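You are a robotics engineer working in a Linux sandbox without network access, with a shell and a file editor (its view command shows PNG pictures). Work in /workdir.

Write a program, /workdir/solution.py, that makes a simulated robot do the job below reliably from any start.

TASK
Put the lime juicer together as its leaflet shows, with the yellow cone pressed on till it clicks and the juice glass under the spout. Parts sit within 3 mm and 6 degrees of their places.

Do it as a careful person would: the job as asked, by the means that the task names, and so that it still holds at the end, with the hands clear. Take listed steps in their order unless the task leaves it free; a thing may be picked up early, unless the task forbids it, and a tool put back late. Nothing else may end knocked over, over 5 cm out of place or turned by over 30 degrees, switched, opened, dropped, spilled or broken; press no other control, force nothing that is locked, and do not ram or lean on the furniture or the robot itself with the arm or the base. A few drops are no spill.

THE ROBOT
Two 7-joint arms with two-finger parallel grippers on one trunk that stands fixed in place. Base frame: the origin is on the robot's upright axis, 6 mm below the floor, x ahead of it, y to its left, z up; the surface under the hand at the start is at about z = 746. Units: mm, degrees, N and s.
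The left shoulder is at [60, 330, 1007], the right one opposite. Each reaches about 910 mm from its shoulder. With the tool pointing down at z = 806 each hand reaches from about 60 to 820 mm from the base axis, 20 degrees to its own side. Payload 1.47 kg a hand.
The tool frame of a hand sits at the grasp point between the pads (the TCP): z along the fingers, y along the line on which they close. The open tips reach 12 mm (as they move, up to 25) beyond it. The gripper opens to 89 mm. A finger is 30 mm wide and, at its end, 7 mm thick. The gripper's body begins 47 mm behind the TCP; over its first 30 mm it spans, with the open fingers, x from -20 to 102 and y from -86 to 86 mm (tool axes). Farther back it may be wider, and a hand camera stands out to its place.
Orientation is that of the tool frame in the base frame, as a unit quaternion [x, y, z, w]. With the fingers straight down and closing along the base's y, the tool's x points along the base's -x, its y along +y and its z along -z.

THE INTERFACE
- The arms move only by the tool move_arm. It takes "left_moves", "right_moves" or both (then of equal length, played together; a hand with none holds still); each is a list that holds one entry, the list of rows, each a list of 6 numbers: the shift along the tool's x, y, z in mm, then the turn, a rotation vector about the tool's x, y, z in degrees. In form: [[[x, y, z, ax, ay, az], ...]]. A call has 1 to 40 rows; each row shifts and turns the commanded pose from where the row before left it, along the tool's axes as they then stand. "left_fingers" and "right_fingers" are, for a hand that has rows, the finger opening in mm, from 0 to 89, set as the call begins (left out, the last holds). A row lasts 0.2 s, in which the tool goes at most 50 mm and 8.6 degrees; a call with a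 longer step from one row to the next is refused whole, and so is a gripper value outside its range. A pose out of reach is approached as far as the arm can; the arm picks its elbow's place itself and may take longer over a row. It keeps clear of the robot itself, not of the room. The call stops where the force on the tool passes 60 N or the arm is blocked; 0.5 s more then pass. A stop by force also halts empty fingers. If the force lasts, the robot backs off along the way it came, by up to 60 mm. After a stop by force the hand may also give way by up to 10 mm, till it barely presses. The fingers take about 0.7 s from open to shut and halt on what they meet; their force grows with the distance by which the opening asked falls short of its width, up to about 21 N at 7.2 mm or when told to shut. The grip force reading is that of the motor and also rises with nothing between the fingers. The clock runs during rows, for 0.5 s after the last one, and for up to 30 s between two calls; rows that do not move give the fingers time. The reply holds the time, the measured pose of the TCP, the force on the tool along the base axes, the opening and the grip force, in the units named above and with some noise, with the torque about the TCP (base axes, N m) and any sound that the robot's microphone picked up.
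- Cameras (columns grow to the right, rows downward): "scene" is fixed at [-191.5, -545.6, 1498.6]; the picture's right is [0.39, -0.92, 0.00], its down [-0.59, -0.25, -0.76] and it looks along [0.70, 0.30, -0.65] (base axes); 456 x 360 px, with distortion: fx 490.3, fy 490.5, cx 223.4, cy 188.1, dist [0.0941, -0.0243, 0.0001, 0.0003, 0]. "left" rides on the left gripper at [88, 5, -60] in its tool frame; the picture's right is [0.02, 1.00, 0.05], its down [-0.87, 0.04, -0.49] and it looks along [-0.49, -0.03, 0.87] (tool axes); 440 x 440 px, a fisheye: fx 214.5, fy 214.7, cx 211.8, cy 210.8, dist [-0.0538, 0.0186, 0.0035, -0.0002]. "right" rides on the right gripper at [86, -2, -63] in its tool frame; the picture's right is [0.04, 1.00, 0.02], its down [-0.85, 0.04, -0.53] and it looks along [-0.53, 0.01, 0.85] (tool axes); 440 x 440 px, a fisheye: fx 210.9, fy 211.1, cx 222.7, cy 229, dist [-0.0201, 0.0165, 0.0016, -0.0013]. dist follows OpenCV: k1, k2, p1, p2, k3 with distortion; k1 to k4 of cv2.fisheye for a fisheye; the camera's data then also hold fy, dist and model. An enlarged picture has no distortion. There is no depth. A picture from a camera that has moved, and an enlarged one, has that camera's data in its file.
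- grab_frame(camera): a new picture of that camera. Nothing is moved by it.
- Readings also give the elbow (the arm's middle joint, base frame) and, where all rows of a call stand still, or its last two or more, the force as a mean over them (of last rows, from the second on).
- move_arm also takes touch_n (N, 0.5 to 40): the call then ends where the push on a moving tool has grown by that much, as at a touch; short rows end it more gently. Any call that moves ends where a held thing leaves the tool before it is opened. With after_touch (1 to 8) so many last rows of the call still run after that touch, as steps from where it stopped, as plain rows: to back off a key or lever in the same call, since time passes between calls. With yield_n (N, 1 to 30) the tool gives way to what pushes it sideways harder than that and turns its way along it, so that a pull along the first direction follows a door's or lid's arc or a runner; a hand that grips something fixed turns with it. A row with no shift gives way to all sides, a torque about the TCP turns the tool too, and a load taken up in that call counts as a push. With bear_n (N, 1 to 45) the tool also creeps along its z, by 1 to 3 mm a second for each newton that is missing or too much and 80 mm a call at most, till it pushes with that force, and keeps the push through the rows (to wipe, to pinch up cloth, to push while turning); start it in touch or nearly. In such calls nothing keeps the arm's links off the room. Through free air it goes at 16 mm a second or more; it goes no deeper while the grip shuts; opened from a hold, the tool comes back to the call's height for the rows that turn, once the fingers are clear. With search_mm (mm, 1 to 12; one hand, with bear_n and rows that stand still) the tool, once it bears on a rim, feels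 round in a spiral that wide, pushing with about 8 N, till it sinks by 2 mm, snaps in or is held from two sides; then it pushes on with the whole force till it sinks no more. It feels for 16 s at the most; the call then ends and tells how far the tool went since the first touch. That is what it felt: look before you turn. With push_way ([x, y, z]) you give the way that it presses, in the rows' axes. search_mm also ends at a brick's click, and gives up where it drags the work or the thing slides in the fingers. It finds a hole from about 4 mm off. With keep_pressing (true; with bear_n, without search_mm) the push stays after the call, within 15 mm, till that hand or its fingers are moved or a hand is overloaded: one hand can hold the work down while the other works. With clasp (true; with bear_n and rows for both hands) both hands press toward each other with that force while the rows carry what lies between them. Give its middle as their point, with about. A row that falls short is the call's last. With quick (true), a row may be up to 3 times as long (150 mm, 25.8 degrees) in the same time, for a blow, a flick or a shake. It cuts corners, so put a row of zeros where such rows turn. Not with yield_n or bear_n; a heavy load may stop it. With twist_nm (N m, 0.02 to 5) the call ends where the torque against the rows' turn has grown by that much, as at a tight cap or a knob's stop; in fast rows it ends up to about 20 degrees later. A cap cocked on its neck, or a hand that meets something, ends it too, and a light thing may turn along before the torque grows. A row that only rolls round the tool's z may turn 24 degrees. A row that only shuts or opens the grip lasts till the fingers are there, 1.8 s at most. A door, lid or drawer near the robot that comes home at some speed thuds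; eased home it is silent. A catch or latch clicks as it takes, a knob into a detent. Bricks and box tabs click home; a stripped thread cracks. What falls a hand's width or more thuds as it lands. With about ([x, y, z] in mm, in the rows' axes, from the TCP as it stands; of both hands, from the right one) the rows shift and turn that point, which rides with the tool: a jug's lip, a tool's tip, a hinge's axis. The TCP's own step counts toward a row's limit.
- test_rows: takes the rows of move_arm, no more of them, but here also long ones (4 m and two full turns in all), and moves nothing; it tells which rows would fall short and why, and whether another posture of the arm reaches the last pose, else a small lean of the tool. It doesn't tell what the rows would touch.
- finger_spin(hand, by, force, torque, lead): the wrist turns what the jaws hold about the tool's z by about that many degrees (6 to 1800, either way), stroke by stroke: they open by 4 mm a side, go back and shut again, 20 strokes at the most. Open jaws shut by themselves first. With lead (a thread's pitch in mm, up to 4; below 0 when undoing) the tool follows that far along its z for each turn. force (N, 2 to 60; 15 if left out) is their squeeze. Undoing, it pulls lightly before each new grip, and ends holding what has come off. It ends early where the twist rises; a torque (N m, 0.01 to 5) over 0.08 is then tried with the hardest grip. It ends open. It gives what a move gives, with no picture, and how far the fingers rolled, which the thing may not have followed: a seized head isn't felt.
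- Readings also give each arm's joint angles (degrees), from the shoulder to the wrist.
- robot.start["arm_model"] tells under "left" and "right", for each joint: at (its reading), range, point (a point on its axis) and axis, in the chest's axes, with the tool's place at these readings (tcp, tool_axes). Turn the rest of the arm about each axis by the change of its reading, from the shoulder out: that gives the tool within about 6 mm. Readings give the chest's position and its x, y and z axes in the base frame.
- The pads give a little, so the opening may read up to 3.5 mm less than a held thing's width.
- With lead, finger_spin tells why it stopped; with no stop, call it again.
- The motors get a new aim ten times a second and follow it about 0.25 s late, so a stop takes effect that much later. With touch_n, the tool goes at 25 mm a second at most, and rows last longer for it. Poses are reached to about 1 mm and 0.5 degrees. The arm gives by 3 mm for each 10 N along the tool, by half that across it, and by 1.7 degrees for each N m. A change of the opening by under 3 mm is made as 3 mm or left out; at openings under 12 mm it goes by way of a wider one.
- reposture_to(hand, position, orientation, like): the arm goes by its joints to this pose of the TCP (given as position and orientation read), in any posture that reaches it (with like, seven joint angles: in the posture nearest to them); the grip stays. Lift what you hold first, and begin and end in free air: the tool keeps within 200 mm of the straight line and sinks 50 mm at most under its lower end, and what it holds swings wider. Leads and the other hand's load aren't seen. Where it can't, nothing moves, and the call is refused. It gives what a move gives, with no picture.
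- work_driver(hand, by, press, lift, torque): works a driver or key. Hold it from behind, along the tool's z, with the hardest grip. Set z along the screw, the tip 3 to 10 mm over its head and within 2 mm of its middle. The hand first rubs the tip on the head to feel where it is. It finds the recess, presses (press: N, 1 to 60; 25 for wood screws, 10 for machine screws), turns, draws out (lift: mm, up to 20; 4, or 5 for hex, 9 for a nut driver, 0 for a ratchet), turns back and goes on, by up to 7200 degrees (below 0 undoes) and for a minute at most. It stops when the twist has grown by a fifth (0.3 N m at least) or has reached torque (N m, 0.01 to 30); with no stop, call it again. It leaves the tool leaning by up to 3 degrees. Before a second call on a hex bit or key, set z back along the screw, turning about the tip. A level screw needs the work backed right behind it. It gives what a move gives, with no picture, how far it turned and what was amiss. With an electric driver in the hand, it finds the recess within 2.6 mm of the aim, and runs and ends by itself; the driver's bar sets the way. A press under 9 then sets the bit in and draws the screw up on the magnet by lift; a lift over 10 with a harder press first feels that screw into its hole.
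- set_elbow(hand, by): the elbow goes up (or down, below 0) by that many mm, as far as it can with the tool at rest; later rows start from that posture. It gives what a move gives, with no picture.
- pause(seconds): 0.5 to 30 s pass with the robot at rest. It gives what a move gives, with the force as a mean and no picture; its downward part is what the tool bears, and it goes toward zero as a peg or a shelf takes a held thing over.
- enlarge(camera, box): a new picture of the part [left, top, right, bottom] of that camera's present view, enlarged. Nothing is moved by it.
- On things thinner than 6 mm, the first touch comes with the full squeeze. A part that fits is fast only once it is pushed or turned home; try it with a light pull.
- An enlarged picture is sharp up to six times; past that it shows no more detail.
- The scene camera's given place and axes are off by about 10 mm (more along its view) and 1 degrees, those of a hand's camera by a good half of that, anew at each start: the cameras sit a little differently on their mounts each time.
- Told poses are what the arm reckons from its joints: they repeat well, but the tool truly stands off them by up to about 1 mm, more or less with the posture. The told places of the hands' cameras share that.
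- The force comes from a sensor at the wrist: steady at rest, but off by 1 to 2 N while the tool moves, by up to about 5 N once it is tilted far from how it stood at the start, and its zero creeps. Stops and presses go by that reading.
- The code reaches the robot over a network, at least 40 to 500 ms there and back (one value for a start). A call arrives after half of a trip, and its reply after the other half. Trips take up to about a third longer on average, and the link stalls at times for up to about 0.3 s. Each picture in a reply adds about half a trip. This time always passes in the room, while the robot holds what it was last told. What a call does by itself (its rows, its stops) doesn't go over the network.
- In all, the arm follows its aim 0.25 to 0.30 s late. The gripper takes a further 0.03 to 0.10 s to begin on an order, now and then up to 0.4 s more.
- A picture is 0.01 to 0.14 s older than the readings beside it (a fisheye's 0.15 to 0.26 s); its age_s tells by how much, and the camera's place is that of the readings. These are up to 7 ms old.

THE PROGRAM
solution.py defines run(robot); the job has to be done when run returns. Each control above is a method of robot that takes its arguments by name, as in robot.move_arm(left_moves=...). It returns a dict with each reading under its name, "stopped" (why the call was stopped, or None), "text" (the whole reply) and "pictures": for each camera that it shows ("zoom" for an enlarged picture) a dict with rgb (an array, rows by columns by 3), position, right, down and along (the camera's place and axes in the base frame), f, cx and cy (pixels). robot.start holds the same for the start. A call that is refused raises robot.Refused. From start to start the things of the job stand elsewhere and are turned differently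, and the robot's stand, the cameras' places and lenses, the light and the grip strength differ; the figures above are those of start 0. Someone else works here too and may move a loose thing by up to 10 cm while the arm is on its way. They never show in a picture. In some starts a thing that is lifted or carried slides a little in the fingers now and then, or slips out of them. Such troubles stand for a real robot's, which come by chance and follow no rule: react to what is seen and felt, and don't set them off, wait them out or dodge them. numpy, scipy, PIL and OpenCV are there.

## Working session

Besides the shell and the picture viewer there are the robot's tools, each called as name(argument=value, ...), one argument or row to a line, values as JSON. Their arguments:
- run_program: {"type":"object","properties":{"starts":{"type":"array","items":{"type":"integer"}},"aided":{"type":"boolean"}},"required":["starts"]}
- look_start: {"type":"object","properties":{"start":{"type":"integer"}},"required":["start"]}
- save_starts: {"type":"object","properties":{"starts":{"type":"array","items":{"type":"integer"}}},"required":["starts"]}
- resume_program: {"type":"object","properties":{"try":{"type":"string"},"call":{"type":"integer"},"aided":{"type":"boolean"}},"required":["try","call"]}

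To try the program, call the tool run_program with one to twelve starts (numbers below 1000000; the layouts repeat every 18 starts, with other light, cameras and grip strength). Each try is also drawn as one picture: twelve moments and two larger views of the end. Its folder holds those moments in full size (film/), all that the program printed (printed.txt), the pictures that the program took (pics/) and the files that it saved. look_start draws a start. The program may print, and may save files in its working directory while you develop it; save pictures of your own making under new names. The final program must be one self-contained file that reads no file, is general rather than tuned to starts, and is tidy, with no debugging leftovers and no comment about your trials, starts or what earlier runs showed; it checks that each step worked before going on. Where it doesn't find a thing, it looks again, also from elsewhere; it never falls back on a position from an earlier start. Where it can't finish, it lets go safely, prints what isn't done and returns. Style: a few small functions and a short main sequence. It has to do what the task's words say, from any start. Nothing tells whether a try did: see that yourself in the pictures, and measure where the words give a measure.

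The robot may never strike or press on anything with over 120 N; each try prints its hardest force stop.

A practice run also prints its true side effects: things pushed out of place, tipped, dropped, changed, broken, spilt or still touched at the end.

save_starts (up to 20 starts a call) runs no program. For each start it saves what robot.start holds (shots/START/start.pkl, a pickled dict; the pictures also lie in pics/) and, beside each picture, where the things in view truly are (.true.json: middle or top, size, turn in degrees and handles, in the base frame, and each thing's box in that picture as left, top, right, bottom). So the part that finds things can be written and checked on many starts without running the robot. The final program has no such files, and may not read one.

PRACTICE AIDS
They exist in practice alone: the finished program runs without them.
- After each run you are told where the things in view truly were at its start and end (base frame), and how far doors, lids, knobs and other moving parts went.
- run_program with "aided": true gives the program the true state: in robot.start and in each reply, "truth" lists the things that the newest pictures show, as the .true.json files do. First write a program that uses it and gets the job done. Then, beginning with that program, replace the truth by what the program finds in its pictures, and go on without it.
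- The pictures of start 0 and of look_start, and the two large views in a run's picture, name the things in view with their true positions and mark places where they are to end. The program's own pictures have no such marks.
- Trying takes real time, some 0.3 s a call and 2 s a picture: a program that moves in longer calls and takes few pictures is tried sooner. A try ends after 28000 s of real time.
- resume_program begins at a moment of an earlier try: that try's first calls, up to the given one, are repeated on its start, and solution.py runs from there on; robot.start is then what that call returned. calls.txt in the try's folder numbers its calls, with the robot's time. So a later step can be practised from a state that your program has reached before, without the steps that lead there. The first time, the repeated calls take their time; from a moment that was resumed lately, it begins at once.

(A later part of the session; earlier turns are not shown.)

```bash
cd /workdir && wc -l src/*.py dev/z_dev.py && cat build.sh && cat src/a_vision.py
```

```text
  473 src/a_vision.py
  186 src/b_arm.py
  546 src/c_task.py
  118 dev/z_dev.py
 1323 total
#!/bin/bash
cd /workdir; if [ "$1" = final ]; then cat src/a_vision.py src/b_arm.py src/c_task.py > solution.py; else cat src/a_vision.py src/b_arm.py src/c_task.py dev/z_dev.py > solution.py; fi
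cat src/a_vision.py src/b_arm.py src/c_task.py > dev/sol.py; python3 -m py_compile solution.py
"""Puts the lime juicer together in the order of its leaflet.

Every part is known by its outline. The hand cameras find it by matching that outline to their
pictures: on the board, again in the fingers, and once more in its seat. Units: mm, degrees, N.
"""
from collections import Counter, namedtuple
from dataclasses import dataclass
from functools import cached_property
from itertools import product

import cv2
import numpy as np
from numpy.linalg import inv, norm
from scipy.spatial.transform import Rotation


class Trouble(Exception):
    """A step did not work."""


# ---------------------------------------------------------------- poses (4 x 4 matrices)

def pose(x=0, y=0, z=0, rx=0, ry=0, rz=0):
    T = np.eye(4)
    T[:3, :3] = cv2.Rodrigues(np.radians([rx, ry, rz]))[0]
    T[:3, 3] = x, y, z
    return T


def six(T):
    """The shift and rotation vector of a pose."""
    return np.r_[T[:3, 3], Rotation.from_matrix(T[:3, :3]).as_rotvec(degrees=True)]


def apply(T, points):
    return points @ T[..., :3, :3].swapaxes(-1, -2) + T[..., None, :3, 3]


def wrap(angle, period=360):
    return (angle + period / 2) % period - period / 2


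def heading(T):
    return np.degrees(np.arctan2(T[1, 0], T[0, 0]))


def tilt(T):
    return np.degrees(np.arccos(np.clip(T[2, 2], -1, 1)))


def span(reach, step):
    return np.arange(-(reach // step), reach // step + 1) * step


def shifted(T, xs, ys):
    """Copies of a pose on a level grid round it."""
    copies = np.tile(T, (len(xs) * len(ys), 1, 1))
    copies[:, :2, 3] += list(product(xs, ys))
    return copies


# ---------------------------------------------------------------- the parts

def ring(r, z, x=0, n=0):
    """Edge points of a level circle: rows of place and direction."""
    a = np.linspace(0, 2 * np.pi, n or int(16 + r), endpoint=False)
    return np.c_[x + r * np.cos(a), r * np.sin(a), 0 * a + z, -np.sin(a), np.cos(a), 0 * a]


def line(a, b, n):
    way = np.subtract(b, a)
    return np.c_[a + (np.arange(n)[:, None] + .5) / n * way, np.tile(way / norm(way), (n, 1))]


def rectangle(x, y, z, n):
    corners = [(x, y, z), (-x, y, z), (-x, -y, z), (x, -y, z)]
    return [line(corners[k - 1], corners[k], n) for k in range(4)]


def sight_lines(points, eye, length, start=1.5):
    way = (eye - points) / norm(eye - points, axis=1)[:, None]
    return points[:, None] + np.arange(start, length, 2)[:, None] * way[:, None]


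@dataclass(eq=False)
class Part:
    """A part in its own axes: z up from the middle of its foot, x toward the drip tray."""
    name: str
    section: list             # outline (radius, z) of its round body
    rings: list               # circular edges (radius, z) that show in pictures
    patches: list             # circles (radius, z) that lie within its colour
    hue: float = None         # None: white, metal or clear
    marks: tuple = ()         # edges that show how it is turned
    period: float = 0         # turn after which it fits again; 0: it fits any way round
    clear: float = -1         # it is transparent up to this height
    least: float = .55        # the least score that it has in a free, close view
    sunk: float = 0           # how deep it stands in the board
    annex: tuple = (0, 0, 0)  # what stands out of its round body: up to x, half width, height
    width: float = 0          # grip: the opening,
    tips: float = 0           # the height of the finger tips,
    aside: float = 0          # and the distance from its axis
    seat: tuple = (0, 0)      # its place (x, z) in the juicer
    entry: float = 0          # how far over its seat it meets the parts below
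    drop: float = 0           # how far over its seat the finger tips come to rest
    size = 1.0                # common scale of the whole set, measured at the start

    @property
    def radius(self):
        return max(r for r, _ in self.section) * self.size

    @property
    def height(self):
        return max(z for _, z in self.section) * self.size

    @cached_property
    def raster(self):
        outline = np.int32(np.multiply(self.section, 5) + (0, 5))
        return cv2.erode(cv2.fillPoly(np.zeros((640, 400), np.uint8), [outline], 1), np.ones((3, 5), np.uint8))

    def holds(self, points):
        """Which of these points (own axes) lie in its opaque body."""
        p = points * (5 / self.size)
        row = np.clip(p[..., 2] + 5, 0, 639).astype(int)
        column = np.minimum(np.hypot(p[..., 0], p[..., 1]), 399).astype(int)
        return (self.raster[row, column] > 0) & (p[..., 2] > 5 * self.clear)

    def skin(self, step):
        """Points all over its surface, a step apart."""
        circles = np.vstack([np.linspace(a, b, int(norm(np.subtract(a, b)) / step) + 1, endpoint=False)
                             for a, b in zip(self.section, np.roll(self.section, -1, 0))])
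        reach, half, height = self.annex
        annex = product(np.arange(reach, 50, -step), span(half, step), [height])
        return np.vstack([*[ring(r, z, n=int(6.3 * r / step) + 4)[:, :3] for r, z in circles], *annex]) * self.size

    def marks_from(self, eye):
        return list(self.marks)

    def contour(self, eye):
        """The edge points at which its walls turn away from the eye: along their flanks and round their shoulders."""
        x, y, z = eye / self.size
        rows, toward, below = [], np.arctan2(y, x), np.pi
        for (r0, z0), (r1, z1) in zip(self.section, self.section[1:]):
            if z1 - z0 < 7.5:
                below = np.pi
                continue
            shown = np.arccos(np.clip((r0 + (z - z0) * (r1 - r0) / (z1 - z0)) / (np.hypot(x, y) + 1e-6), -1, 1))
            for a in (toward + shown, toward - shown) if np.sin(shown) > .3 else ():
                c, s = np.cos(a), np.sin(a)
                rows.append(line((r0 * c, r0 * s, z0), (r1 * c, r1 * s, z1), int(2 + (z1 - z0) / 4)))
            shoulder = ring(r0, z0)
            round_by = abs(wrap(np.arctan2(shoulder[:, 1], shoulder[:, 0]) - toward, 2 * np.pi))
            rows.append(shoulder[(below < round_by) & (round_by <= shown)])
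            below = shown
        return rows

    def edges(self, eye, body=True, marks=True):
        """The edge points that show from a place."""
        rows = [np.zeros((0, 6))] + marks * self.marks_from(eye)
        if body:
            rows += [ring(*circle) for circle in self.rings] + self.contour(eye)
        rows = np.vstack(rows) * self.size
        return rows[~self.holds(sight_lines(rows[:, :3], eye, 130)).any(1)]

    def paint(self, eye):
        """Points that show its colour, and points beside it that don't."""
        on = np.vstack([ring(*circle, n=16)[:, :3] for circle in self.patches])
        off = np.vstack([ring(r + 10, z, n=16)[:, :3] for r, z in [*self.patches, (self.radius - 3, 0)]])
        return on * self.size, off[~self.holds(sight_lines(off, eye, 100, -100)).any(1)]


class Board(Part):
    def paint(self, eye):
        """The pale table round the dark board, and the board's own border."""
        return [np.vstack([side for d in inset for side in rectangle(158 - d, 311 - d, 0, 6)])[:, :3] * self.size
                for inset in ((-10, -25), (8, 20))]


class Spindle(Part):
    def marks_from(self, eye):
        """The borders of those faces of its square foot that are turned to the eye."""
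        turns = [pose(rz=a)[:3, :3] for a in (0, 90, 180, 270)]
        return [mark @ np.kron(np.eye(2), R.T) for R in turns if eye @ R[:, 0] > 12 for mark in self.marks]


TRAY = 96.45                  # from the juicer's axis to the middle of its drip tray
DECK = 113.25                 # the height of the base's top face
BOARD = Board('draining board', [(0, 0)], [], [], marks=rectangle(158, 311, 0, 25), period=180)
BASE = Part('juicer base', [(0, 0), (57.25, 0), (57.25, 120.3), (52.3, 120.3), (52.3, DECK), (0, DECK)],
            [(57.25, 120.3), (52.3, 120.3), (57.4, 89.3), (57.4, 83.4)], [(54, 115)], period=360, annex=(135, 39.3, 12.9),
            marks=[ring(30.5, 12.9, TRAY), line((134.8, -25, 12.9), (134.8, 25, 12.9), 16),
                   *[line((62, y, 12.9), (118, y, 12.9), 16) for y in (39.3, -39.3)],
                   *rectangle(4.55, 4.55, DECK, 4)])
CUP = Part('drip cup', [(0, 0), (29.25, 0), (29.25, 15.6), (26.2, 15.6), (26.2, 4), (0, 4)],
           [(29.33, 15.6), (26.3, 15.6)], [(25, 12)], hue=86,
           width=58, tips=9, seat=(TRAY, 5.9), entry=7)
GRID = Part('drip grid', [(0, 0), (25.2, 0), (25.2, 13.8), (0, 13.8)], [(25.3, 13.8), (25.3, 0)], [(22.5, 14)], period=180,
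            marks=[line((4.94 * k + d, -half, 13.8), (4.94 * k + d, half, 13.8), 5) for d in (.8, -.8)
                   for k, half in zip(range(-3, 4), (14, 18, 20, 20, 20, 18, 14))],
            width=50.4, tips=8.5, seat=(TRAY, 9.9), entry=12, drop=5)
GLASS = Part('juice glass', [(0, 0), (20.1, 0), (25.6, 68.9), (23, 68.9), (18.6, 8.6), (0, 8.6)],
             [(25.6, 68.9), (23.15, 68.9), (20.1, 0), (18.8, 8.4)], [(17, 10)], clear=70, least=.27,
             width=50, tips=45, seat=(TRAY, 23.7))
SPINDLE = Spindle('drive spindle', [(0, 0), (3.9, 0), (3.9, 7), (3.9, 13.3), (7, 13.3), (7.9, 14.3), (7.9, 45.3), (7, 46.4),
                                    (4.4, 46.4), (4.4, 58), (3, 60.3), (0, 60.3)],
                  [(7.85, 14), (6.95, 46.4), (3, 60.3)], [(4, 25), (4, 42), (2, 55)], hue=0, period=90, sunk=6.8,
                  marks=[line((3.95, -3.5, 1), (3.95, 3.5, 1), 12), *[line((3.95, y, 2), (3.95, y, 8), 4) for y in (3.95, -3.95)]],
                  width=15.8, tips=24, seat=(0, 99.9), entry=13.5)
BOWL = Part('juice bowl', [(8.8, 0), (51, 0), (51, 7.4), (61, 16.5), (61, 39.5), (57.6, 39.5), (57.6, 19), (48, 9.8),
                           (48, 3), (13.6, 3), (13.6, 19.8), (8.8, 19.8)],
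            [(61.1, 39.5), (57.8, 39.5), (61, 16.5), (48.2, 9.8), (13.4, 19.8), (8.85, 19.8)], [(57, 33)],
            period=360, annex=(92, 9.3, 9.5),
            marks=[line((92, -8, 2.3), (92, 8, 2.3), 8),
                   *[line((64, y, 9.5), (89, y, 9.5), 12) for y in (9.3, 7.4, -7.4, -9.3)]],
            width=26.6, tips=6, seat=(0, 113.3), entry=47)
SIEVE = Part('pulp sieve', [(10.3, 0), (56.5, 0), (56.5, 14.8), (61, 14.8), (61, 29.8), (57.7, 29.8), (57.7, 18),
                            (53.5, 18), (53.5, 4), (10.3, 4)],
             [(61.05, 29.8), (57.8, 29.8), (61, 14.6), (10.2, 3.7)], [(56, 25)], hue=86,
             width=4.9, tips=20, aside=58.35, seat=(0, 138.2), entry=22)
SMALL_CONE = Part('yellow cone', [(0, 0), (28.6, 0), (28.6, 3.2), (20, 3.2), (20, 16), (16, 27), (10, 35), (4, 38.5), (0, 38.5)],
                  [(28.6, 3.2), (28.6, 0), (20, 3.2)], [(24, 3), (10, 27)], hue=45,
                  width=39.8, tips=6, seat=(0, 146.1), entry=15, drop=4)
LARGE_CONE = Part('orange cone', [(0, 0), (28.6, 0), (28.3, 14), (24, 30), (17, 41), (6, 49.4), (0, 49.4)],
                  [(28.6, 0)], [(24, 6), (14, 35)], hue=22,
                  width=56.5, tips=4, seat=(0, 149.3), entry=36)
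COVER = Part('dust cover', [(0, 0), (65.6, 0), (65.6, 10.9), (61, 30.4), (40.8, 55.8), (9.7, 55.8), (11.8, 69), (10, 71.3), (0, 71.3)],
             [(65.4, 0), (65.6, 10.9), (57.6, 7.9), (40.8, 55.8), (9.7, 55.8), (11.8, 69), (10, 71.3)], [(7, 68)], hue=86, clear=56,
             width=23, tips=58, seat=(0, 159.9), entry=39)


# ---------------------------------------------------------------- seeing

class View:
    """One picture of a hand's camera. Its mount is the correction of the camera's told place."""

    def __init__(self, picture, mount, white, blur=1, blockers=()):
        self.picture, self.mount, self.blockers, self.tones = picture, mount, blockers, {}
        self.told = np.eye(4)
        self.told[:3] = np.transpose([picture[key] for key in ('right', 'down', 'along', 'position')])
        rgb = np.float32(picture['rgb'] / 255 / white)
        self.hsv = cv2.cvtColor(cv2.GaussianBlur(rgb, (0, 0), 1), cv2.COLOR_RGB2HSV)
        smooth = cv2.GaussianBlur(np.sqrt(rgb), (0, 0), .8)
        gx, gy = cv2.Sobel(smooth, -1, 1, 0) / 8, cv2.Sobel(smooth, -1, 0, 1) / 8
        self.slope = np.dstack([(gx * gx - gy * gy).sum(2), 2 * (gx * gy).sum(2)])
        power = cv2.GaussianBlur((gx * gx + gy * gy).sum(2), (0, 0), blur)
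        self.grain = cv2.GaussianBlur(self.slope, (0, 0), blur) / (power + 3 * np.median(power) + 2e-5)[..., None]

    @property
    def camera(self):
        return self.told @ self.mount

    def eye(self, T):
        return (inv(T) @ self.camera)[:3, 3]

    def pixels(self, T, points):
        return project(self.picture, apply(inv(self.camera) @ T, points))

    def outline(self, T, edges):
        """The pixels of edge points, and the directions across the edges there."""
        at = self.pixels(T, edges[:, :3])
        way = self.pixels(T, edges[:, :3] + edges[:, 3:] / 4) - at
        return at, way[..., ::-1] * (-1, 1) / (norm(way, axis=-1)[..., None] + 1e-9)

    def edges(self, part, T, **which):
        """The part's edge points that lie in the picture with nothing in front of them."""
        edges = part.edges(self.eye(T), **which)
        at = self.pixels(T, edges[:, :3])
        shown = ((at > 3) & (at < np.subtract(self.hsv.shape[1::-1], 4))).all(1)
        rays = sight_lines(edges[:, :3], self.eye(T), norm(self.eye(T))) if self.blockers else None
        for blocker, at in self.blockers:
            if blocker is not part:
                shown &= ~blocker.holds(apply(inv(at) @ T, rays)).any(1)
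        return edges[shown]

    def tone(self, hue):
        """How well each pixel fits a hue; without one, how pale it is."""
        if hue not in self.tones:
            h, s, v = cv2.split(self.hsv)
            if hue is None:
                self.tones[hue] = 1.5 * np.log(v * (1 - s) + .05)
            else:
                slack = 20 if hue > 60 else 11
                self.tones[hue] = np.clip(2 - abs(wrap(h - hue)) / slack, 0, 1) * np.clip((s - .2) * 5, 0, 1)
        return self.tones[hue]


def project(picture, points):
    """The pixels of points given in the camera's axes."""
    x, y, z = points[..., 0], points[..., 1], points[..., 2]
    if picture.get('model') == 'fisheye':
        r = np.sqrt(x * x + y * y) + 1e-9
        angle = np.minimum(np.arctan2(r, z), 1.6)
        gain = angle * np.polyval([*picture['dist'][::-1], 1], angle * angle) / r
    else:
        gain = 1 / np.maximum(z, 1)
    return np.stack([picture['f'] * gain * x + picture['cx'],
                     picture.get('fy', picture['f']) * gain * y + picture['cy']], -1)


def white_of(picture):
    """A camera's colour cast, from the brighter half of a wide view."""
    pixels = picture['rgb'][60:-60, 60:-60].reshape(-1, 3) + 1.
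    pixels = pixels[pixels.sum(1) >= np.median(pixels.sum(1))]
    return np.median(pixels / pixels.mean(1)[:, None], 0)


def sample(image, at):
    return cv2.remap(image, np.float32(at), None, cv2.INTER_LINEAR, borderMode=cv2.BORDER_REPLICATE)


def across(image, at, normal):
    """How strongly an edge with this normal shows at these pixels."""
    value, nx, ny = sample(image, at), normal[..., 0], normal[..., 1]
    return value[..., 0] * (nx * nx - ny * ny) + value[..., 1] * 2 * nx * ny


def scores(view, part, poses, marks=True):
    """How well edges and colour agree with each of some neighbouring poses: 1 at best, 0 by chance."""
    middle = poses[len(poses) // 2]
    edges = view.edges(part, middle, marks=marks)
    if len(edges) < 8:
        return np.zeros(len(poses))
    shape = across(view.grain, *view.outline(poses, edges)).mean(1)
    tone = view.tone(part.hue)
    on, off = (sample(tone, view.pixels(poses, points)).mean(1) for points in part.paint(view.eye(middle)))
    share = .15 if part.hue is None else .4
    return (1 - share) * shape + share * np.clip(on - off, -1, 1)


def turned(views, part, T, reach=180):
    """The pose turned about its axis to where the part's marks show best."""
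    def worth(a):
        at = T @ pose(rz=a)
        shown = [(view, view.edges(part, at, body=False)) for view in views]
        return sum(across(view.grain, *view.outline(at[None], marks)).sum() / (len(marks) + 10)
                   for view, marks in shown if len(marks)) - min(abs(a), 15) / 150

    return T @ pose(rz=max(span(min(reach, part.period / 2), 1.5), key=worth))


def nearest_edges(view, T, edges, reach):
    """For each edge point the edge in the picture within about reach pixels: place, normal and weight."""
    at, normal = view.outline(T, edges)
    steps = span(2 * reach + 1, 1)
    power = across(view.slope, at[:, None] + steps[:, None] * normal[:, None], normal[:, None])
    g = np.sqrt(np.maximum(power, 0))
    peaks = (g[:, 1:-1] >= g[:, :-2]) & (g[:, 1:-1] > g[:, 2:])
    worth = peaks * g[:, 1:-1] * np.exp(-.5 * (steps[1:-1] / reach) ** 2)
    k, strength = worth.argmax(1) + 1, worth.max(1)
    a, b, c = (g[np.arange(len(k)), k + d] for d in (-1, 0, 1))
    offset = steps[k] + np.clip(.5 * (a - c) / (a - 2 * b + c - 1e-9), -.5, .5)
    return at + offset[:, None] * normal, normal, np.minimum(strength / .02, 1) * (strength > .004)


def fit(views, part, T, slack, pivot=None, first=None, reaches=(5, 3, 2, 1.3)):
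    """Draws the part's edges onto those in the views; gives its pose, a size factor and a change of mount.

    slack holds the errors to be expected: six of the pose (in the pivot's axes, else its own), then
    optionally one of the size and six of the camera's mount. first holds where each view alone shows it.
    """
    slack = np.pad(np.array(slack, float), (0, 13 - len(slack)))
    free = np.diag(slack)[:, slack > 0]
    pivot = T if pivot is None else pivot

    def unpack(x):
        d = free @ x
        grown = pose(*d[6] * (inv(pivot) @ T)[:3, 3])
        return pivot @ pose(*d[:6]) @ grown @ inv(pivot) @ T, 1 + d[6], pose(*d[7:])

    def as_seen(x):
        at, size, mount = unpack(x)
        return [view.camera @ inv(view.camera @ mount) @ at @ np.diag([size] * 3 + [1]) for view in views]

    def misfit(x):
        return np.concatenate([((view.pixels(at, e[:, :3]) - aim) * normal).sum(1)
                               for view, at, e, (aim, normal, _) in zip(views, as_seen(x), edges, found)])

    x = np.zeros(free.shape[1])
    for reach in reaches:
        poses = first or as_seen(x)
        edges = [view.edges(part, at) for view, at in zip(views, poses)]
        if min(map(len, edges)) < 8:
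            break
        found = [nearest_edges(view, at, e, reach) for view, at, e in zip(views, poses, edges)]
        strength = np.concatenate([weight for _, _, weight in found])
        J = np.transpose([misfit(x + step) for step in np.eye(len(x)) / 100] - misfit(x)) * 100
        for width in (99 if first else reach, reach, reach / 2, reach / 2):
            r = misfit(x)
            w = strength / (1 + (r / width) ** 2) / reach
            x = x - np.linalg.solve((J.T * w) @ J + np.eye(len(x)), J.T @ (w * r) + x)
        first = None
    return unpack(x)


def spot(view, part, guess, reach=8, depth=0, lean=0):
    """The part's pose near a guess, and its score. It may be off by reach, by depth in height, and lean."""
    ray = (view.camera - guess)[:3, 3]
    poses = np.concatenate([pose(*ray * dz / ray[2]) @ shifted(guess, span(reach, 1.5), span(reach, 1.5))
                            for dz in span(depth, 4)])
    T = poses[scores(view, part, poses, marks=part is BASE).argmax()]
    slack = 2, 2, .3 + depth / 3, lean, lean, 0, .02
    T = fit([view], part, T, slack)[0]
    if part.period > 90:
        T = fit([view], part, turned([view], part, T, 20 if part.period > 180 else 90), (*slack[:5], 3, .02))[0]
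    return T, scores(view, part, T[None])[0]


def find_board(views, level):
    """The draining board: a dark oblong on a paler table."""
    pale, dark = BOARD.paint(None)
    tones = [view.tone(None) for view in views]
    best = []
    for turn in span(90, 4):
        poses = shifted(pose(550, 0, level, rz=turn), span(300, 15), span(600, 15))
        worth = sum(np.clip(sample(tone, view.pixels(poses, pale)) - sample(tone, view.pixels(poses, dark)),
                            -.5, .5).mean(1) for view, tone in zip(views, tones))
        best.append((worth.max(), poses[worth.argmax()]))
    T = max(best, key=lambda entry: entry[0])[1]
    return fit(views, BOARD, T, (15, 15, 5, 0, 0, 4, .01), reaches=(8, 5, 3, 2))[:2]


def agreed(views, part, poses, marks=True):
    """Scores over several views, of which one may be blocked."""
    each = np.sort([scores(view, part, poses, marks) for view in views], 0)
    return each[len(views) > 2:].mean(0)


def stances(part):
    """The ways in which a part that fell may lean or lie."""
    step, most = (12, 50) if part.radius > 50 else (18, 130)
    return [pose(rx=lean * np.cos(a), ry=lean * np.sin(a)) for lean in [*range(0, most, step), 180]
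            for a in np.linspace(0, 2 * np.pi, int(360 / step * np.sin(np.radians(lean))) + 1, endpoint=False)]


def search(views, part, relief, middle, reach, fallen=False):
    """The likeliest pose of a part that rests within a reach (x, y) of a place, and its score."""
    skin, found = part.skin(6) * (1 - 2.5 / part.radius, 1 - 2.5 / part.radius, 1), []
    skin[:, 2] += part.sunk * (not fallen)
    for stance, x, y in product(stances(part) if fallen else [pose()], span(reach[0], 65), span(reach[1], 65)):
        tile = relief.dropped(middle @ shifted(pose(x, y) @ stance, span(32, 2.9), span(32, 2.9)), skin)
        worth = agreed(views, part, tile, marks=False) - .3 * (tile[:, 2, 3] > relief.board[2, 3] + 2) * (not fallen)
        found.append((worth.max(), tile[worth.argmax()]))
    found.sort(key=lambda entry: -entry[0])
    best = [fit(views, part, T, (3, 3, 4, 8, 8) if fallen else (3, 3))[0] for _, T in found[:16 if fallen else 2]]
    best = [turned(views, part, T) if part.period > 90 else T for T in best]
    return max(((T, agreed(views, part, T[None])[0] - .08 * (tilt(T) > 140)) for T in best), key=lambda entry: entry[1])


class Relief:
    """A map of how high things stand on and round the board, in cells of 2 mm."""

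    def __init__(self, board, things):
        self.board = board
        x, y = np.mgrid[-400:400:2, -560:560:2]
        leaflets = (x - 195) / .3
        self.maps = {0: np.float32(np.maximum(-10 * ((abs(x) > 160) | (abs(y) > 313)), leaflets))}
        for part, T in things.items():
            points = apply(T, part.skin(1.4))
            np.maximum.at(self.maps[0], self.cells(points), points[:, 2] - board[2, 3])

    def cells(self, points):
        at = (apply(inv(self.board), points)[..., :2] / 2 + (200.5, 280.5)).astype(int)
        return np.clip(at[..., 0], 0, 399), np.clip(at[..., 1], 0, 559)

    def gaps(self, points, margin=0):
        """How high points are over whatever stands within a margin round them."""
        if margin not in self.maps:
            self.maps[margin] = cv2.dilate(self.maps[0], cv2.getStructuringElement(cv2.MORPH_ELLIPSE, (margin + 1,) * 2))
        return points[..., 2] - self.board[2, 3] - self.maps[margin][self.cells(points)]

    def dropped(self, poses, skin):
        """The poses at the heights at which a body comes to rest."""
        poses[:, 2, 3] -= self.gaps(apply(poses, skin)).min(1)
        return poses
```

```bash
cd /workdir && cat src/b_arm.py && cat dev/z_dev.py
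```

```text
# ---------------------------------------------------------------- the arms

DOWN = pose(rx=180)           # fingers down, camera toward +x
STILL = [0.0] * 6
FULL_STRETCH = 640            # from shoulder to wrist


def tip_length(opening):
    """How far the finger tips reach beyond the TCP; they swing on links 55 mm long."""
    return np.sqrt(55 ** 2 - (opening / 2 - 9) ** 2) - 29.7


def raised(T, by):
    return pose(z=by) @ T


def at_least(T, height):
    return raised(T, max(0, height - T[2, 3]))


def backed(tool, by):
    """The tool pose drawn upward along the faces of its fingers."""
    up = (0, 0, 1) - tool[2, 1] * tool[:3, 1]
    return pose(*by * up / norm(up)) @ tool


@dataclass
class Gripper:
    """The gripper's shape at one opening, in the tool's axes."""
    opening: float

    def holds(self, points):
        x, out = abs(points[..., 0]), abs(points[..., 1]) - self.opening / 2
        back = tip_length(self.opening) - points[..., 2]
        fingers = (x < 17) & (back > -1.5) & (out > -.8) & (out < np.where(back < 38, 15, 50))
        return fingers | (x < 28) & (points[..., 2] < -45)

    def skin(self):
        half, tip = self.opening / 2, tip_length(self.opening)
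        corners = [(15, half, tip), (15, half + 7, tip), (8, half + 14, tip - 9), (15, half + 20, tip - 42),
                   (8, half + 50, -55), (22, 50, -50), (25, 0, -50), (25, 45, -77), (47, 25, -77), (47, 35, -170), (47, 40, -280)]
        edge = np.vstack([np.linspace(a, b, 4, endpoint=False) for a, b in zip(corners, corners[1:])])
        camera = [(x, y, z) for x, z in ((78, -68), (87, -63), (95, -58), (110, -82)) for y in span(16, 8)]
        return np.vstack([*[edge * (x, y, 1) for x, y in product(span(1, .5), (1, -1))], camera])


class Arm:
    def __init__(self, robot, side):
        self.robot, self.side, self.reply = robot, side, robot.start
        self.sign = 1 if side == 'left' else -1
        self.shoulder = np.add(robot.start['chest position'], robot.start['arm_model'][side]['point'][0])
        self.offset = np.zeros(3)  # makes its reckoning agree with the other arm's
        self.aim = self.tool       # the commanded pose, from which rows count
        self.lens = robot.start['pictures'][side]
        self.mount, self.white = np.eye(4), white_of(self.lens)
        self.first_view = View(self.lens, self.mount, self.white)
        self.bracket = inv(self.tool) @ self.first_view.told
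        self.clicked = False

    def read(self, name):
        return np.array(self.reply[f'{self.side}_{name}'])

    @property
    def tool(self):
        return pose(*self.read('position') + self.offset, *Rotation.from_quat(self.read('orientation')).as_rotvec(degrees=True))

    def bearing(self, T):
        x, y, _ = T[:3, 3] - self.shoulder
        return np.degrees(np.arctan2(y, x))

    def twist(self, T):
        """How far the wrist is turned from its middle with the tool at this pose."""
        return wrap(heading(T) - self.bearing(T))

    def stretch(self, T):
        """The distance from shoulder to wrist with the tool at this pose."""
        x, y, z = (self.shoulder - T[:3, 3]) @ T[:3, :3]
        return np.hypot(np.hypot(x, y) - 76, z + 247)

    def strain(self, T):
        """How awkward a pose is: 0 for an easy one, 1000 and more for one out of reach."""
        stretch, lean = self.stretch(T), 180 - tilt(T)
        return (1000 * (stretch > FULL_STRETCH or lean > 65) + (max(0, stretch - 595) / 18) ** 2
                + (max(0, 280 - stretch) / 25) ** 2 + (self.twist(T) / 150) ** 10 + (lean / 14) ** 2)

    def drawn_in(self, T, stretch=FULL_STRETCH + 3):
        """The pose, drawn back toward the shoulder as far as the arm's length asks."""
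        toward = (self.shoulder - T[:3, 3])[:2]
        for _ in range(int(norm(toward))):
            if self.stretch(T) <= stretch:
                break
            T = pose(*toward / norm(toward)) @ T
        return T

    def way(self, stops, step):
        """Poses from here through these stops; the wrist turns the way that keeps it off its end stop."""
        poses = [self.aim]
        wrist = self.sign * self.read('joint angles')[6]
        twist = wrist + wrap(self.twist(self.aim) - wrist)
        for stop in stops:
            start, goal = poses[-1], self.twist(stop)
            if abs(goal) > 165 and goal * twist < 0:
                goal += 360 * np.sign(twist)
            spin, twist = goal + self.bearing(stop) - twist - self.bearing(start), goal
            shift = (stop - start)[:3, 3]
            rest = six(inv(start) @ pose(rz=-spin) @ stop)[3:]
            n = int(max(norm(shift) / step, (abs(spin) + norm(rest)) / 8)) + 1
            poses += [pose(*start[:3, 3] + shift * t, rz=spin * t) @ pose(0, 0, 0, *six(start)[3:]) @ pose(0, 0, 0, *rest * t)
                      for t in np.arange(1, n + 1) / n]
        return np.array([self.aim, *map(self.drawn_in, poses[1:])])

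    def rows(self, stops, step):
        poses = self.way(stops, step)
        return [six(inv(a) @ b).tolist() for a, b in zip(poses, poses[1:])]

    def note(self, reply, aim):
        """Takes in the reply to a move; tells whether the move ran to its end."""
        self.reply = reply
        self.clicked |= any(sound in str(reply.get('heard')) for sound in ('snap', 'click'))
        give = 2.5 + norm(self.read('contact_force'))
        self.aim = self.tool if reply['stopped'] or norm(six(inv(aim) @ self.tool)) > give else aim
        return not reply['stopped']

    def play(self, rows, opening=None, **options):
        """Plays rows; tells whether they all ran."""
        if opening is not None:
            options[f'{self.side}_fingers'] = float(min(opening, 89))
        for k in range(0, len(rows), 40):
            aim = self.aim
            for row in rows[k:k + 40]:
                aim = aim @ pose(*row)
            if not self.note(self.robot.move_arm(**{f'{self.side}_moves': [rows[k:k + 40]]}, **options), aim):
                return False
        return True

    def go(self, *stops, step=36, opening=None):
        if not self.play(self.rows(stops, step) + [STILL], opening):
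            raise Trouble(self.reply['stopped'])
        if norm((self.tool - self.drawn_in(stops[-1]))[:3, 3]) > 25:
            raise Trouble(f'the {self.side} hand fell short of its aim')

    def swing(self, T):
        """Goes to about this pose by the joints, and ends with the elbow on top, clear of the room."""
        T = self.drawn_in(T, 610)
        twist = np.clip(self.twist(T), -155, 155)
        T = pose(*T[:3, 3], rz=twist - self.twist(T)) @ pose(*-T[:3, 3]) @ T
        reply = self.robot.reposture_to(
            hand=self.side, position=(T[:3, 3] - self.offset).tolist(),
            orientation=Rotation.from_matrix(T[:3, :3]).as_quat().tolist(),
            like=[float(-self.sign * self.bearing(T @ pose(z=-247))), 0, 0, 90, 0, 90, float(self.sign * twist)])
        if not self.note(reply, T):
            raise Trouble(reply['stopped'])

    def feel_to(self, T):
        """Goes slowly toward a pose; tells whether it touched something on the way."""
        return not self.play(self.rows([T], 2.5), touch_n=4)

    def fingers(self, opening):
        self.play([STILL] * 3, opening)

    def grips(self):
        """Whether the shut fingers have something between them."""
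        return self.read('opening') > 1.5

    def rise(self, height):
        if self.tool[2, 3] < height - 5:
            self.go(at_least(self.tool, height), step=30)

    def look(self, at=None, radius=0, blockers=()):
        """A new view: the whole one, or one enlarged to a ball round a point."""
        picture, blur = None, 1
        if at is not None:
            centre = apply(inv(self.tool @ self.bracket @ self.mount), at[None])[0]
            middle = project(self.lens, centre)
            half = np.clip(self.lens['f'] * np.arctan(radius / norm(centre)), 37, 150)
            room = 230 - norm(middle - (self.lens['cx'], self.lens['cy']))
            if room > .85 * half:
                half = min(half, room)
                box = np.clip([middle - half, middle + half], 0, self.lens['rgb'].shape[1::-1])
                picture = self.robot.enlarge(camera=self.side, box=[int(v) for v in box.flat])['pictures']['zoom']
                blur = max(1.5, .5 * picture['f'] / norm(centre))
        picture = picture or self.robot.grab_frame(camera=self.side)['pictures'][self.side]
        return View({**picture, 'position': picture['position'] + self.offset}, self.mount, self.white, blur,
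                    [*blockers, (Gripper(self.read('opening')), self.tool)])


# ======== DEV WRAPPER (logging only)
import pickle as _pk, time as _time, traceback as _tb, builtins as _bi
_LEAF=False; _LOG=open('log.txt','w'); _TR={}; _VIEWS=[]; _S={'n':0,'t':0,'elb':9999}
_TN={'yellow cone':'small cone','orange cone':'large cone'}
np.set_printoptions(precision=1,suppress=True,linewidth=200)
def _log(*a): _bi.print(f"[{_S['n']} {_S['t']:.0f}s]",*a,file=_LOG,flush=True)
_MAXSET=4; _DROP=0; _SHIFT=0; _ONLY=''
def print(*a):
    _log('PRINT',*a); _bi.print(*[str(x)[:110] for x in a]); _S['set']=_S.get('set',0)+str(a[0]).startswith('Setback')
    if _S['set']>=_MAXSET: _S['set']=-99; raise RuntimeError('dev stop')
class _Proxy:
    def __init__(s,r): s._r=r; s.start=r.start; s.Refused=r.Refused; s._t(r.start)
    def _t(s,r):
        for t in r.get('truth') or []:
            o=_TR.get(t['name']); _TR[t['name']]=t
            if o and t['name']!=_S.get('part') and norm(np.subtract(o['centre'],t['centre']))>4: _log('TRUTH MOVED',t['name'],o['centre'],t['centre'],'yaw',o.get('yaw'),t.get('yaw'),'tilt',t.get('tilt'))
    def __getattr__(s,k):
        def f(**kw):
            sd='left' if 'left_moves' in kw else 'right'; fake=False
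            if k=='move_arm' and _S.get('drop') is not None:
                rows=kw[sd+'_moves'][0]; j=_S['drop']; _S['drop']-=len(rows)
                if j<len(rows):
                    _S['drop']=None; _S['set']=0; fake=True
                    if j: s._r.move_arm(**{**kw,sd+'_moves':[rows[:j]]}); _S['n']+=1
                    s._r.move_arm(**{sd+'_moves':[[[x/3 for x in rows[j]],STILL]],sd+'_fingers':_S['w']+7}); _S['n']+=1
                    kw={sd+'_moves':[[STILL]*2],sd+'_fingers':0}
            r=getattr(s._r,k)(**kw); _S['n']+=1
            if fake: r['stopped']='injected drop'; _log('EVENT DROP',_S['part'],r[sd+'_position'],'o',r[sd+'_opening'])
            _S['t']=r.get('time_s',_S['t']); s._t(r)
            if k in('move_arm','reposture_to','set_elbow'):
                sd=kw.get('hand') or ('left' if 'left_moves' in kw else 'right'); g=lambda n:r[f'{sd}_{n}']
                ex=[l[:170] for l in r['text'].split('\n') if not l.startswith(('left_','right_','chest','time_s','stops so far')) and 'joints allow' not in l]
                ex=['touch' if 'changed by as much' in l else l for l in ex]
                _S['elb']=min(_S['elb'],g('elbow')[2])
                _log('   mv',sd[0],len(kw[sd+'_moves'][0]) if k=='move_arm' else k[:3],g('position'),'F',g('contact_force'),'o',g('opening'),'j',[int(x) for x in g('joint angles')],'e',[int(x) for x in g('elbow')])
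                if ex and ex!=['touch']: _log('EVENT',ex)
            return r
        return f
def _true(part):
    t=_TR.get(_TN.get(part.name,part.name))
    if not t: return None
    return np.array(t['centre'])-pose(rz=t['yaw']-90)[:3,0]*part.size*{'juicer base':38.9,'juice bowl':15.5}.get(t['name'],0),t['yaw']-90,t['tilt']
def _err(part,T):
    g=_true(part); c=(T@pose(z=part.height/2))[:3,3]
    return f"{T[:3,3]} h{heading(T):.1f} t{tilt(T):.1f}"+(f" ERR {c-g[0]} yaw {wrap(heading(T)-g[1],part.period) if part.period else 0:.1f} truetilt {g[2]}" if g else '')
def _wrapf(name,after=None,before=None):
    f=globals()[name]
    def g(*a,**k):
        try:
            if before: before(*a,**k)
        except Exception as e: _log('devError',name,repr(e))
        r=f(*a,**k)
        try:
            if after: after(r,*a,**k)
        except Exception as e: _log('devError',name,repr(e))
        return r
    globals()[name]=g
_vi=View.__init__
def _vinit(s,picture,mount,white,blur=1,blockers=()):
    _vi(s,picture,mount,white,blur,blockers); s.k=len(_VIEWS)
    _VIEWS.append(dict(n=_S['n'],png=cv2.imencode('.png',picture['rgb'])[1],hand=_S.pop('hand',None),picture={k:v for k,v in picture.items() if k!='rgb'},mount=mount,white=white,blur=blur,size=Part.size,blockers=[(getattr(b,'name',None) or float(b.opening),T) for b,T in blockers],truth=dict(_TR),uses=[]))
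View.__init__=_vinit
def _a_scores(r,view,part,poses,*a,**k):
    if len(poses)==1: _S['score']=r[0]; _VIEWS[view.k]['uses'].append((part.name,poses[0],r[0]))
_wrapf('scores',_a_scores)
_wrapf('spot',lambda r,view,part,*a,**k:_log(' spot',part.name,f'v{view.k} score {r[1]:.2f}',_err(part,r[0])))
_wrapf('search',lambda r,views,part,*a,**k:_log(' search',part.name,'fallen' if k else '',f'v{views[0].k}.. {r[1]:.2f} cpu {_time.process_time()-_S["c"]:.0f}',_err(part,r[0])),lambda *a,**k:_S.update(c=_time.process_time()))
_wrapf('calibrate',lambda r,bench,arm:_log('CAL',arm.side,np.round(six(arm.mount),1).tolist(),f'size {Part.size:.4f} min {min(v["uses"][-1][2] for v in _VIEWS[-5:]):.2f}',_err(BASE,r)))
def _a_in(r,bench,arm,part,held):
    c=six(pose(z=-12)@r@inv(held)@pose(z=12))
    _log(' in_hand' if norm(c[[0,2,4]])<1.5 else 'SLID',part.name,f"v{len(_VIEWS)-1} slid/firm/used {[round(float(u[2]),2) for u in _VIEWS[-1]['uses'][-3:]]}",'change',c,_err(part,arm.tool@r))
_wrapf('in_hand',_a_in,lambda bench,arm,part,held:_S.update(hand=(arm.tool,held)))
def _dump(bench): return dict(base=bench.base,board=bench.board,loose={p.name:T for p,T in bench.loose.items()},fitted={p.name:T for p,T in bench.fitted.items()},workers=[a.side for a in bench.workers])
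def _b_plan(bench,part,T): _S.update(part=_TN.get(part.name,part.name)); _VIEWS[-1].setdefault('plans',[]).append((part.name,T,_dump(bench)))
_wrapf('plan',lambda r,bench,part,T:_log('PLAN' if r.to_seat else 'PLAN RELAY',part.name,r.arm.side,f'cost {r.cost:.1f}',*[f'| psi {r.arm.twist(t):.0f} lean {180-tilt(t):.0f} str {r.arm.stretch(t):.0f}' for t in r[2:4]],'crowd',crowding(bench.relief(part),np.array([r.take,raised(r.put,part.drop+1)]),part.width+16)),_b_plan)
_wrapf('hunt',lambda r,bench,views,part,*a:_log('HUNT',part.name,f'v{views[0].k} {r[1]:.2f}',_err(part,r[0])),lambda bench,views,part,*a:_VIEWS[views[0].k].update(hunt=(part.name,a,_dump(bench))))
_wrapf('lower',lambda r,bench,arm,part,held,seat:_log(' lowered',part.name,'tries',len(_VIEWS)-_S['v0'],(arm.tool@held-seat)[:3,3]),lambda *a:_S.update(v0=len(_VIEWS)))
_sd=Bench.seated
def _seated(bench,part,T,*a):
    r=_sd(bench,part,T,*a)
    if norm((T-bench.seat(part))[:3,3])<30: _log(' seated' if r else 'UNSEATED',part.name,six(inv(bench.seat(part))@T)[:3],f't{tilt(T):.1f}')
    return r
Bench.seated=_seated
_wrapf('standing_near',lambda r,bench,views,part,T,reach:reach or _log('INSPECT',part.name,f'v{views[0].k} {r[1]:.2f}',_err(part,r[0])))
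def _a_pick(r,bench,arm,part,T,take):
    if part.name not in _S['picked'] and _S['rng'].random()<_DROP and (not _ONLY or set(part.name.split())&set(_ONLY.split())): _S.update(drop=int(_S['rng'].integers(3,28)),w=part.width)
    _S['picked'].add(part.name)
_wrapf('pick',_a_pick)
_wrapf('let_go',None,lambda *a:_S.update(drop=None))
def _b_fit(bench,part):
    if part in bench.loose and part.name not in _S['shifted'] and _S['rng'].random()<_SHIFT:
        d=_S['rng'].uniform(-60,60,2); bench.loose[part]=pose(*d)@bench.loose[part]; _S['set']=0; _log('EVENT SHIFT',part.name,d)
    _S['shifted'].add(part.name)
_wrapf('fit_part',None,_b_fit)
_TS=[1.0,.983,.972,.987,1.012,.956,1.01,1.008,1.002,.989,.946,.95]
_run=run
def run(robot):
    _S.update(picked=set(),shifted=set(),rng=np.random.default_rng(int(robot.start['pictures']['left']['rgb'].sum())))
    p=_Proxy(robot); t0=_time.process_time()
    if _LEAF:
        for sd,y in (('left',190),('right',-190)):
            a=Arm(p,sd); c=project(a.lens,apply(inv(a.first_view.told),np.array([[875.,y,887]]))[0])
            p.enlarge(camera=sd,box=[int(v) for v in np.clip([c-75,c+75],0,439).flat])
    try: _run(p)
    except Exception: print('CRASH'); _log(_tb.format_exc())
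    if _TR:
        for c in ('scene','left','right'): p.grab_frame(camera=c)
        Part.size=sum(_TR['juicer base']['size']+_TR['dust cover']['size']+_TR['juice bowl']['size'])/1076.85
        b=_true(BASE); B=pose(*b[0]-(0,0,BASE.height/2),rz=b[1]); bad=[]; out=[]
        for part in ORDER:
            g=_true(part); e=g[0]-(B@pose(part.seat[0]*part.size,0,part.seat[1]*part.size+part.height/2))[:3,3]; y=wrap(g[1]-b[1],part.period) if part.period else 0
            out.append(f"{part.name.split()[-1]} {norm(e):.1f}"+(f"/{y:.0f}" if part.period else '')+(f"/t{g[2]}" if g[2] else ''))
            if norm(e)>3 or abs(y)>6 or g[2]>5: bad.append(part.name)
        _log('RESULT','OK' if not bad else f'BAD {len(bad)}',' '.join(out))
    _log(f"END cpu {_time.process_time()-t0:.0f} views {len(_VIEWS)} low elbow {_S['elb']}")
    _pk.dump(_VIEWS,open('views.pkl','wb'))
```

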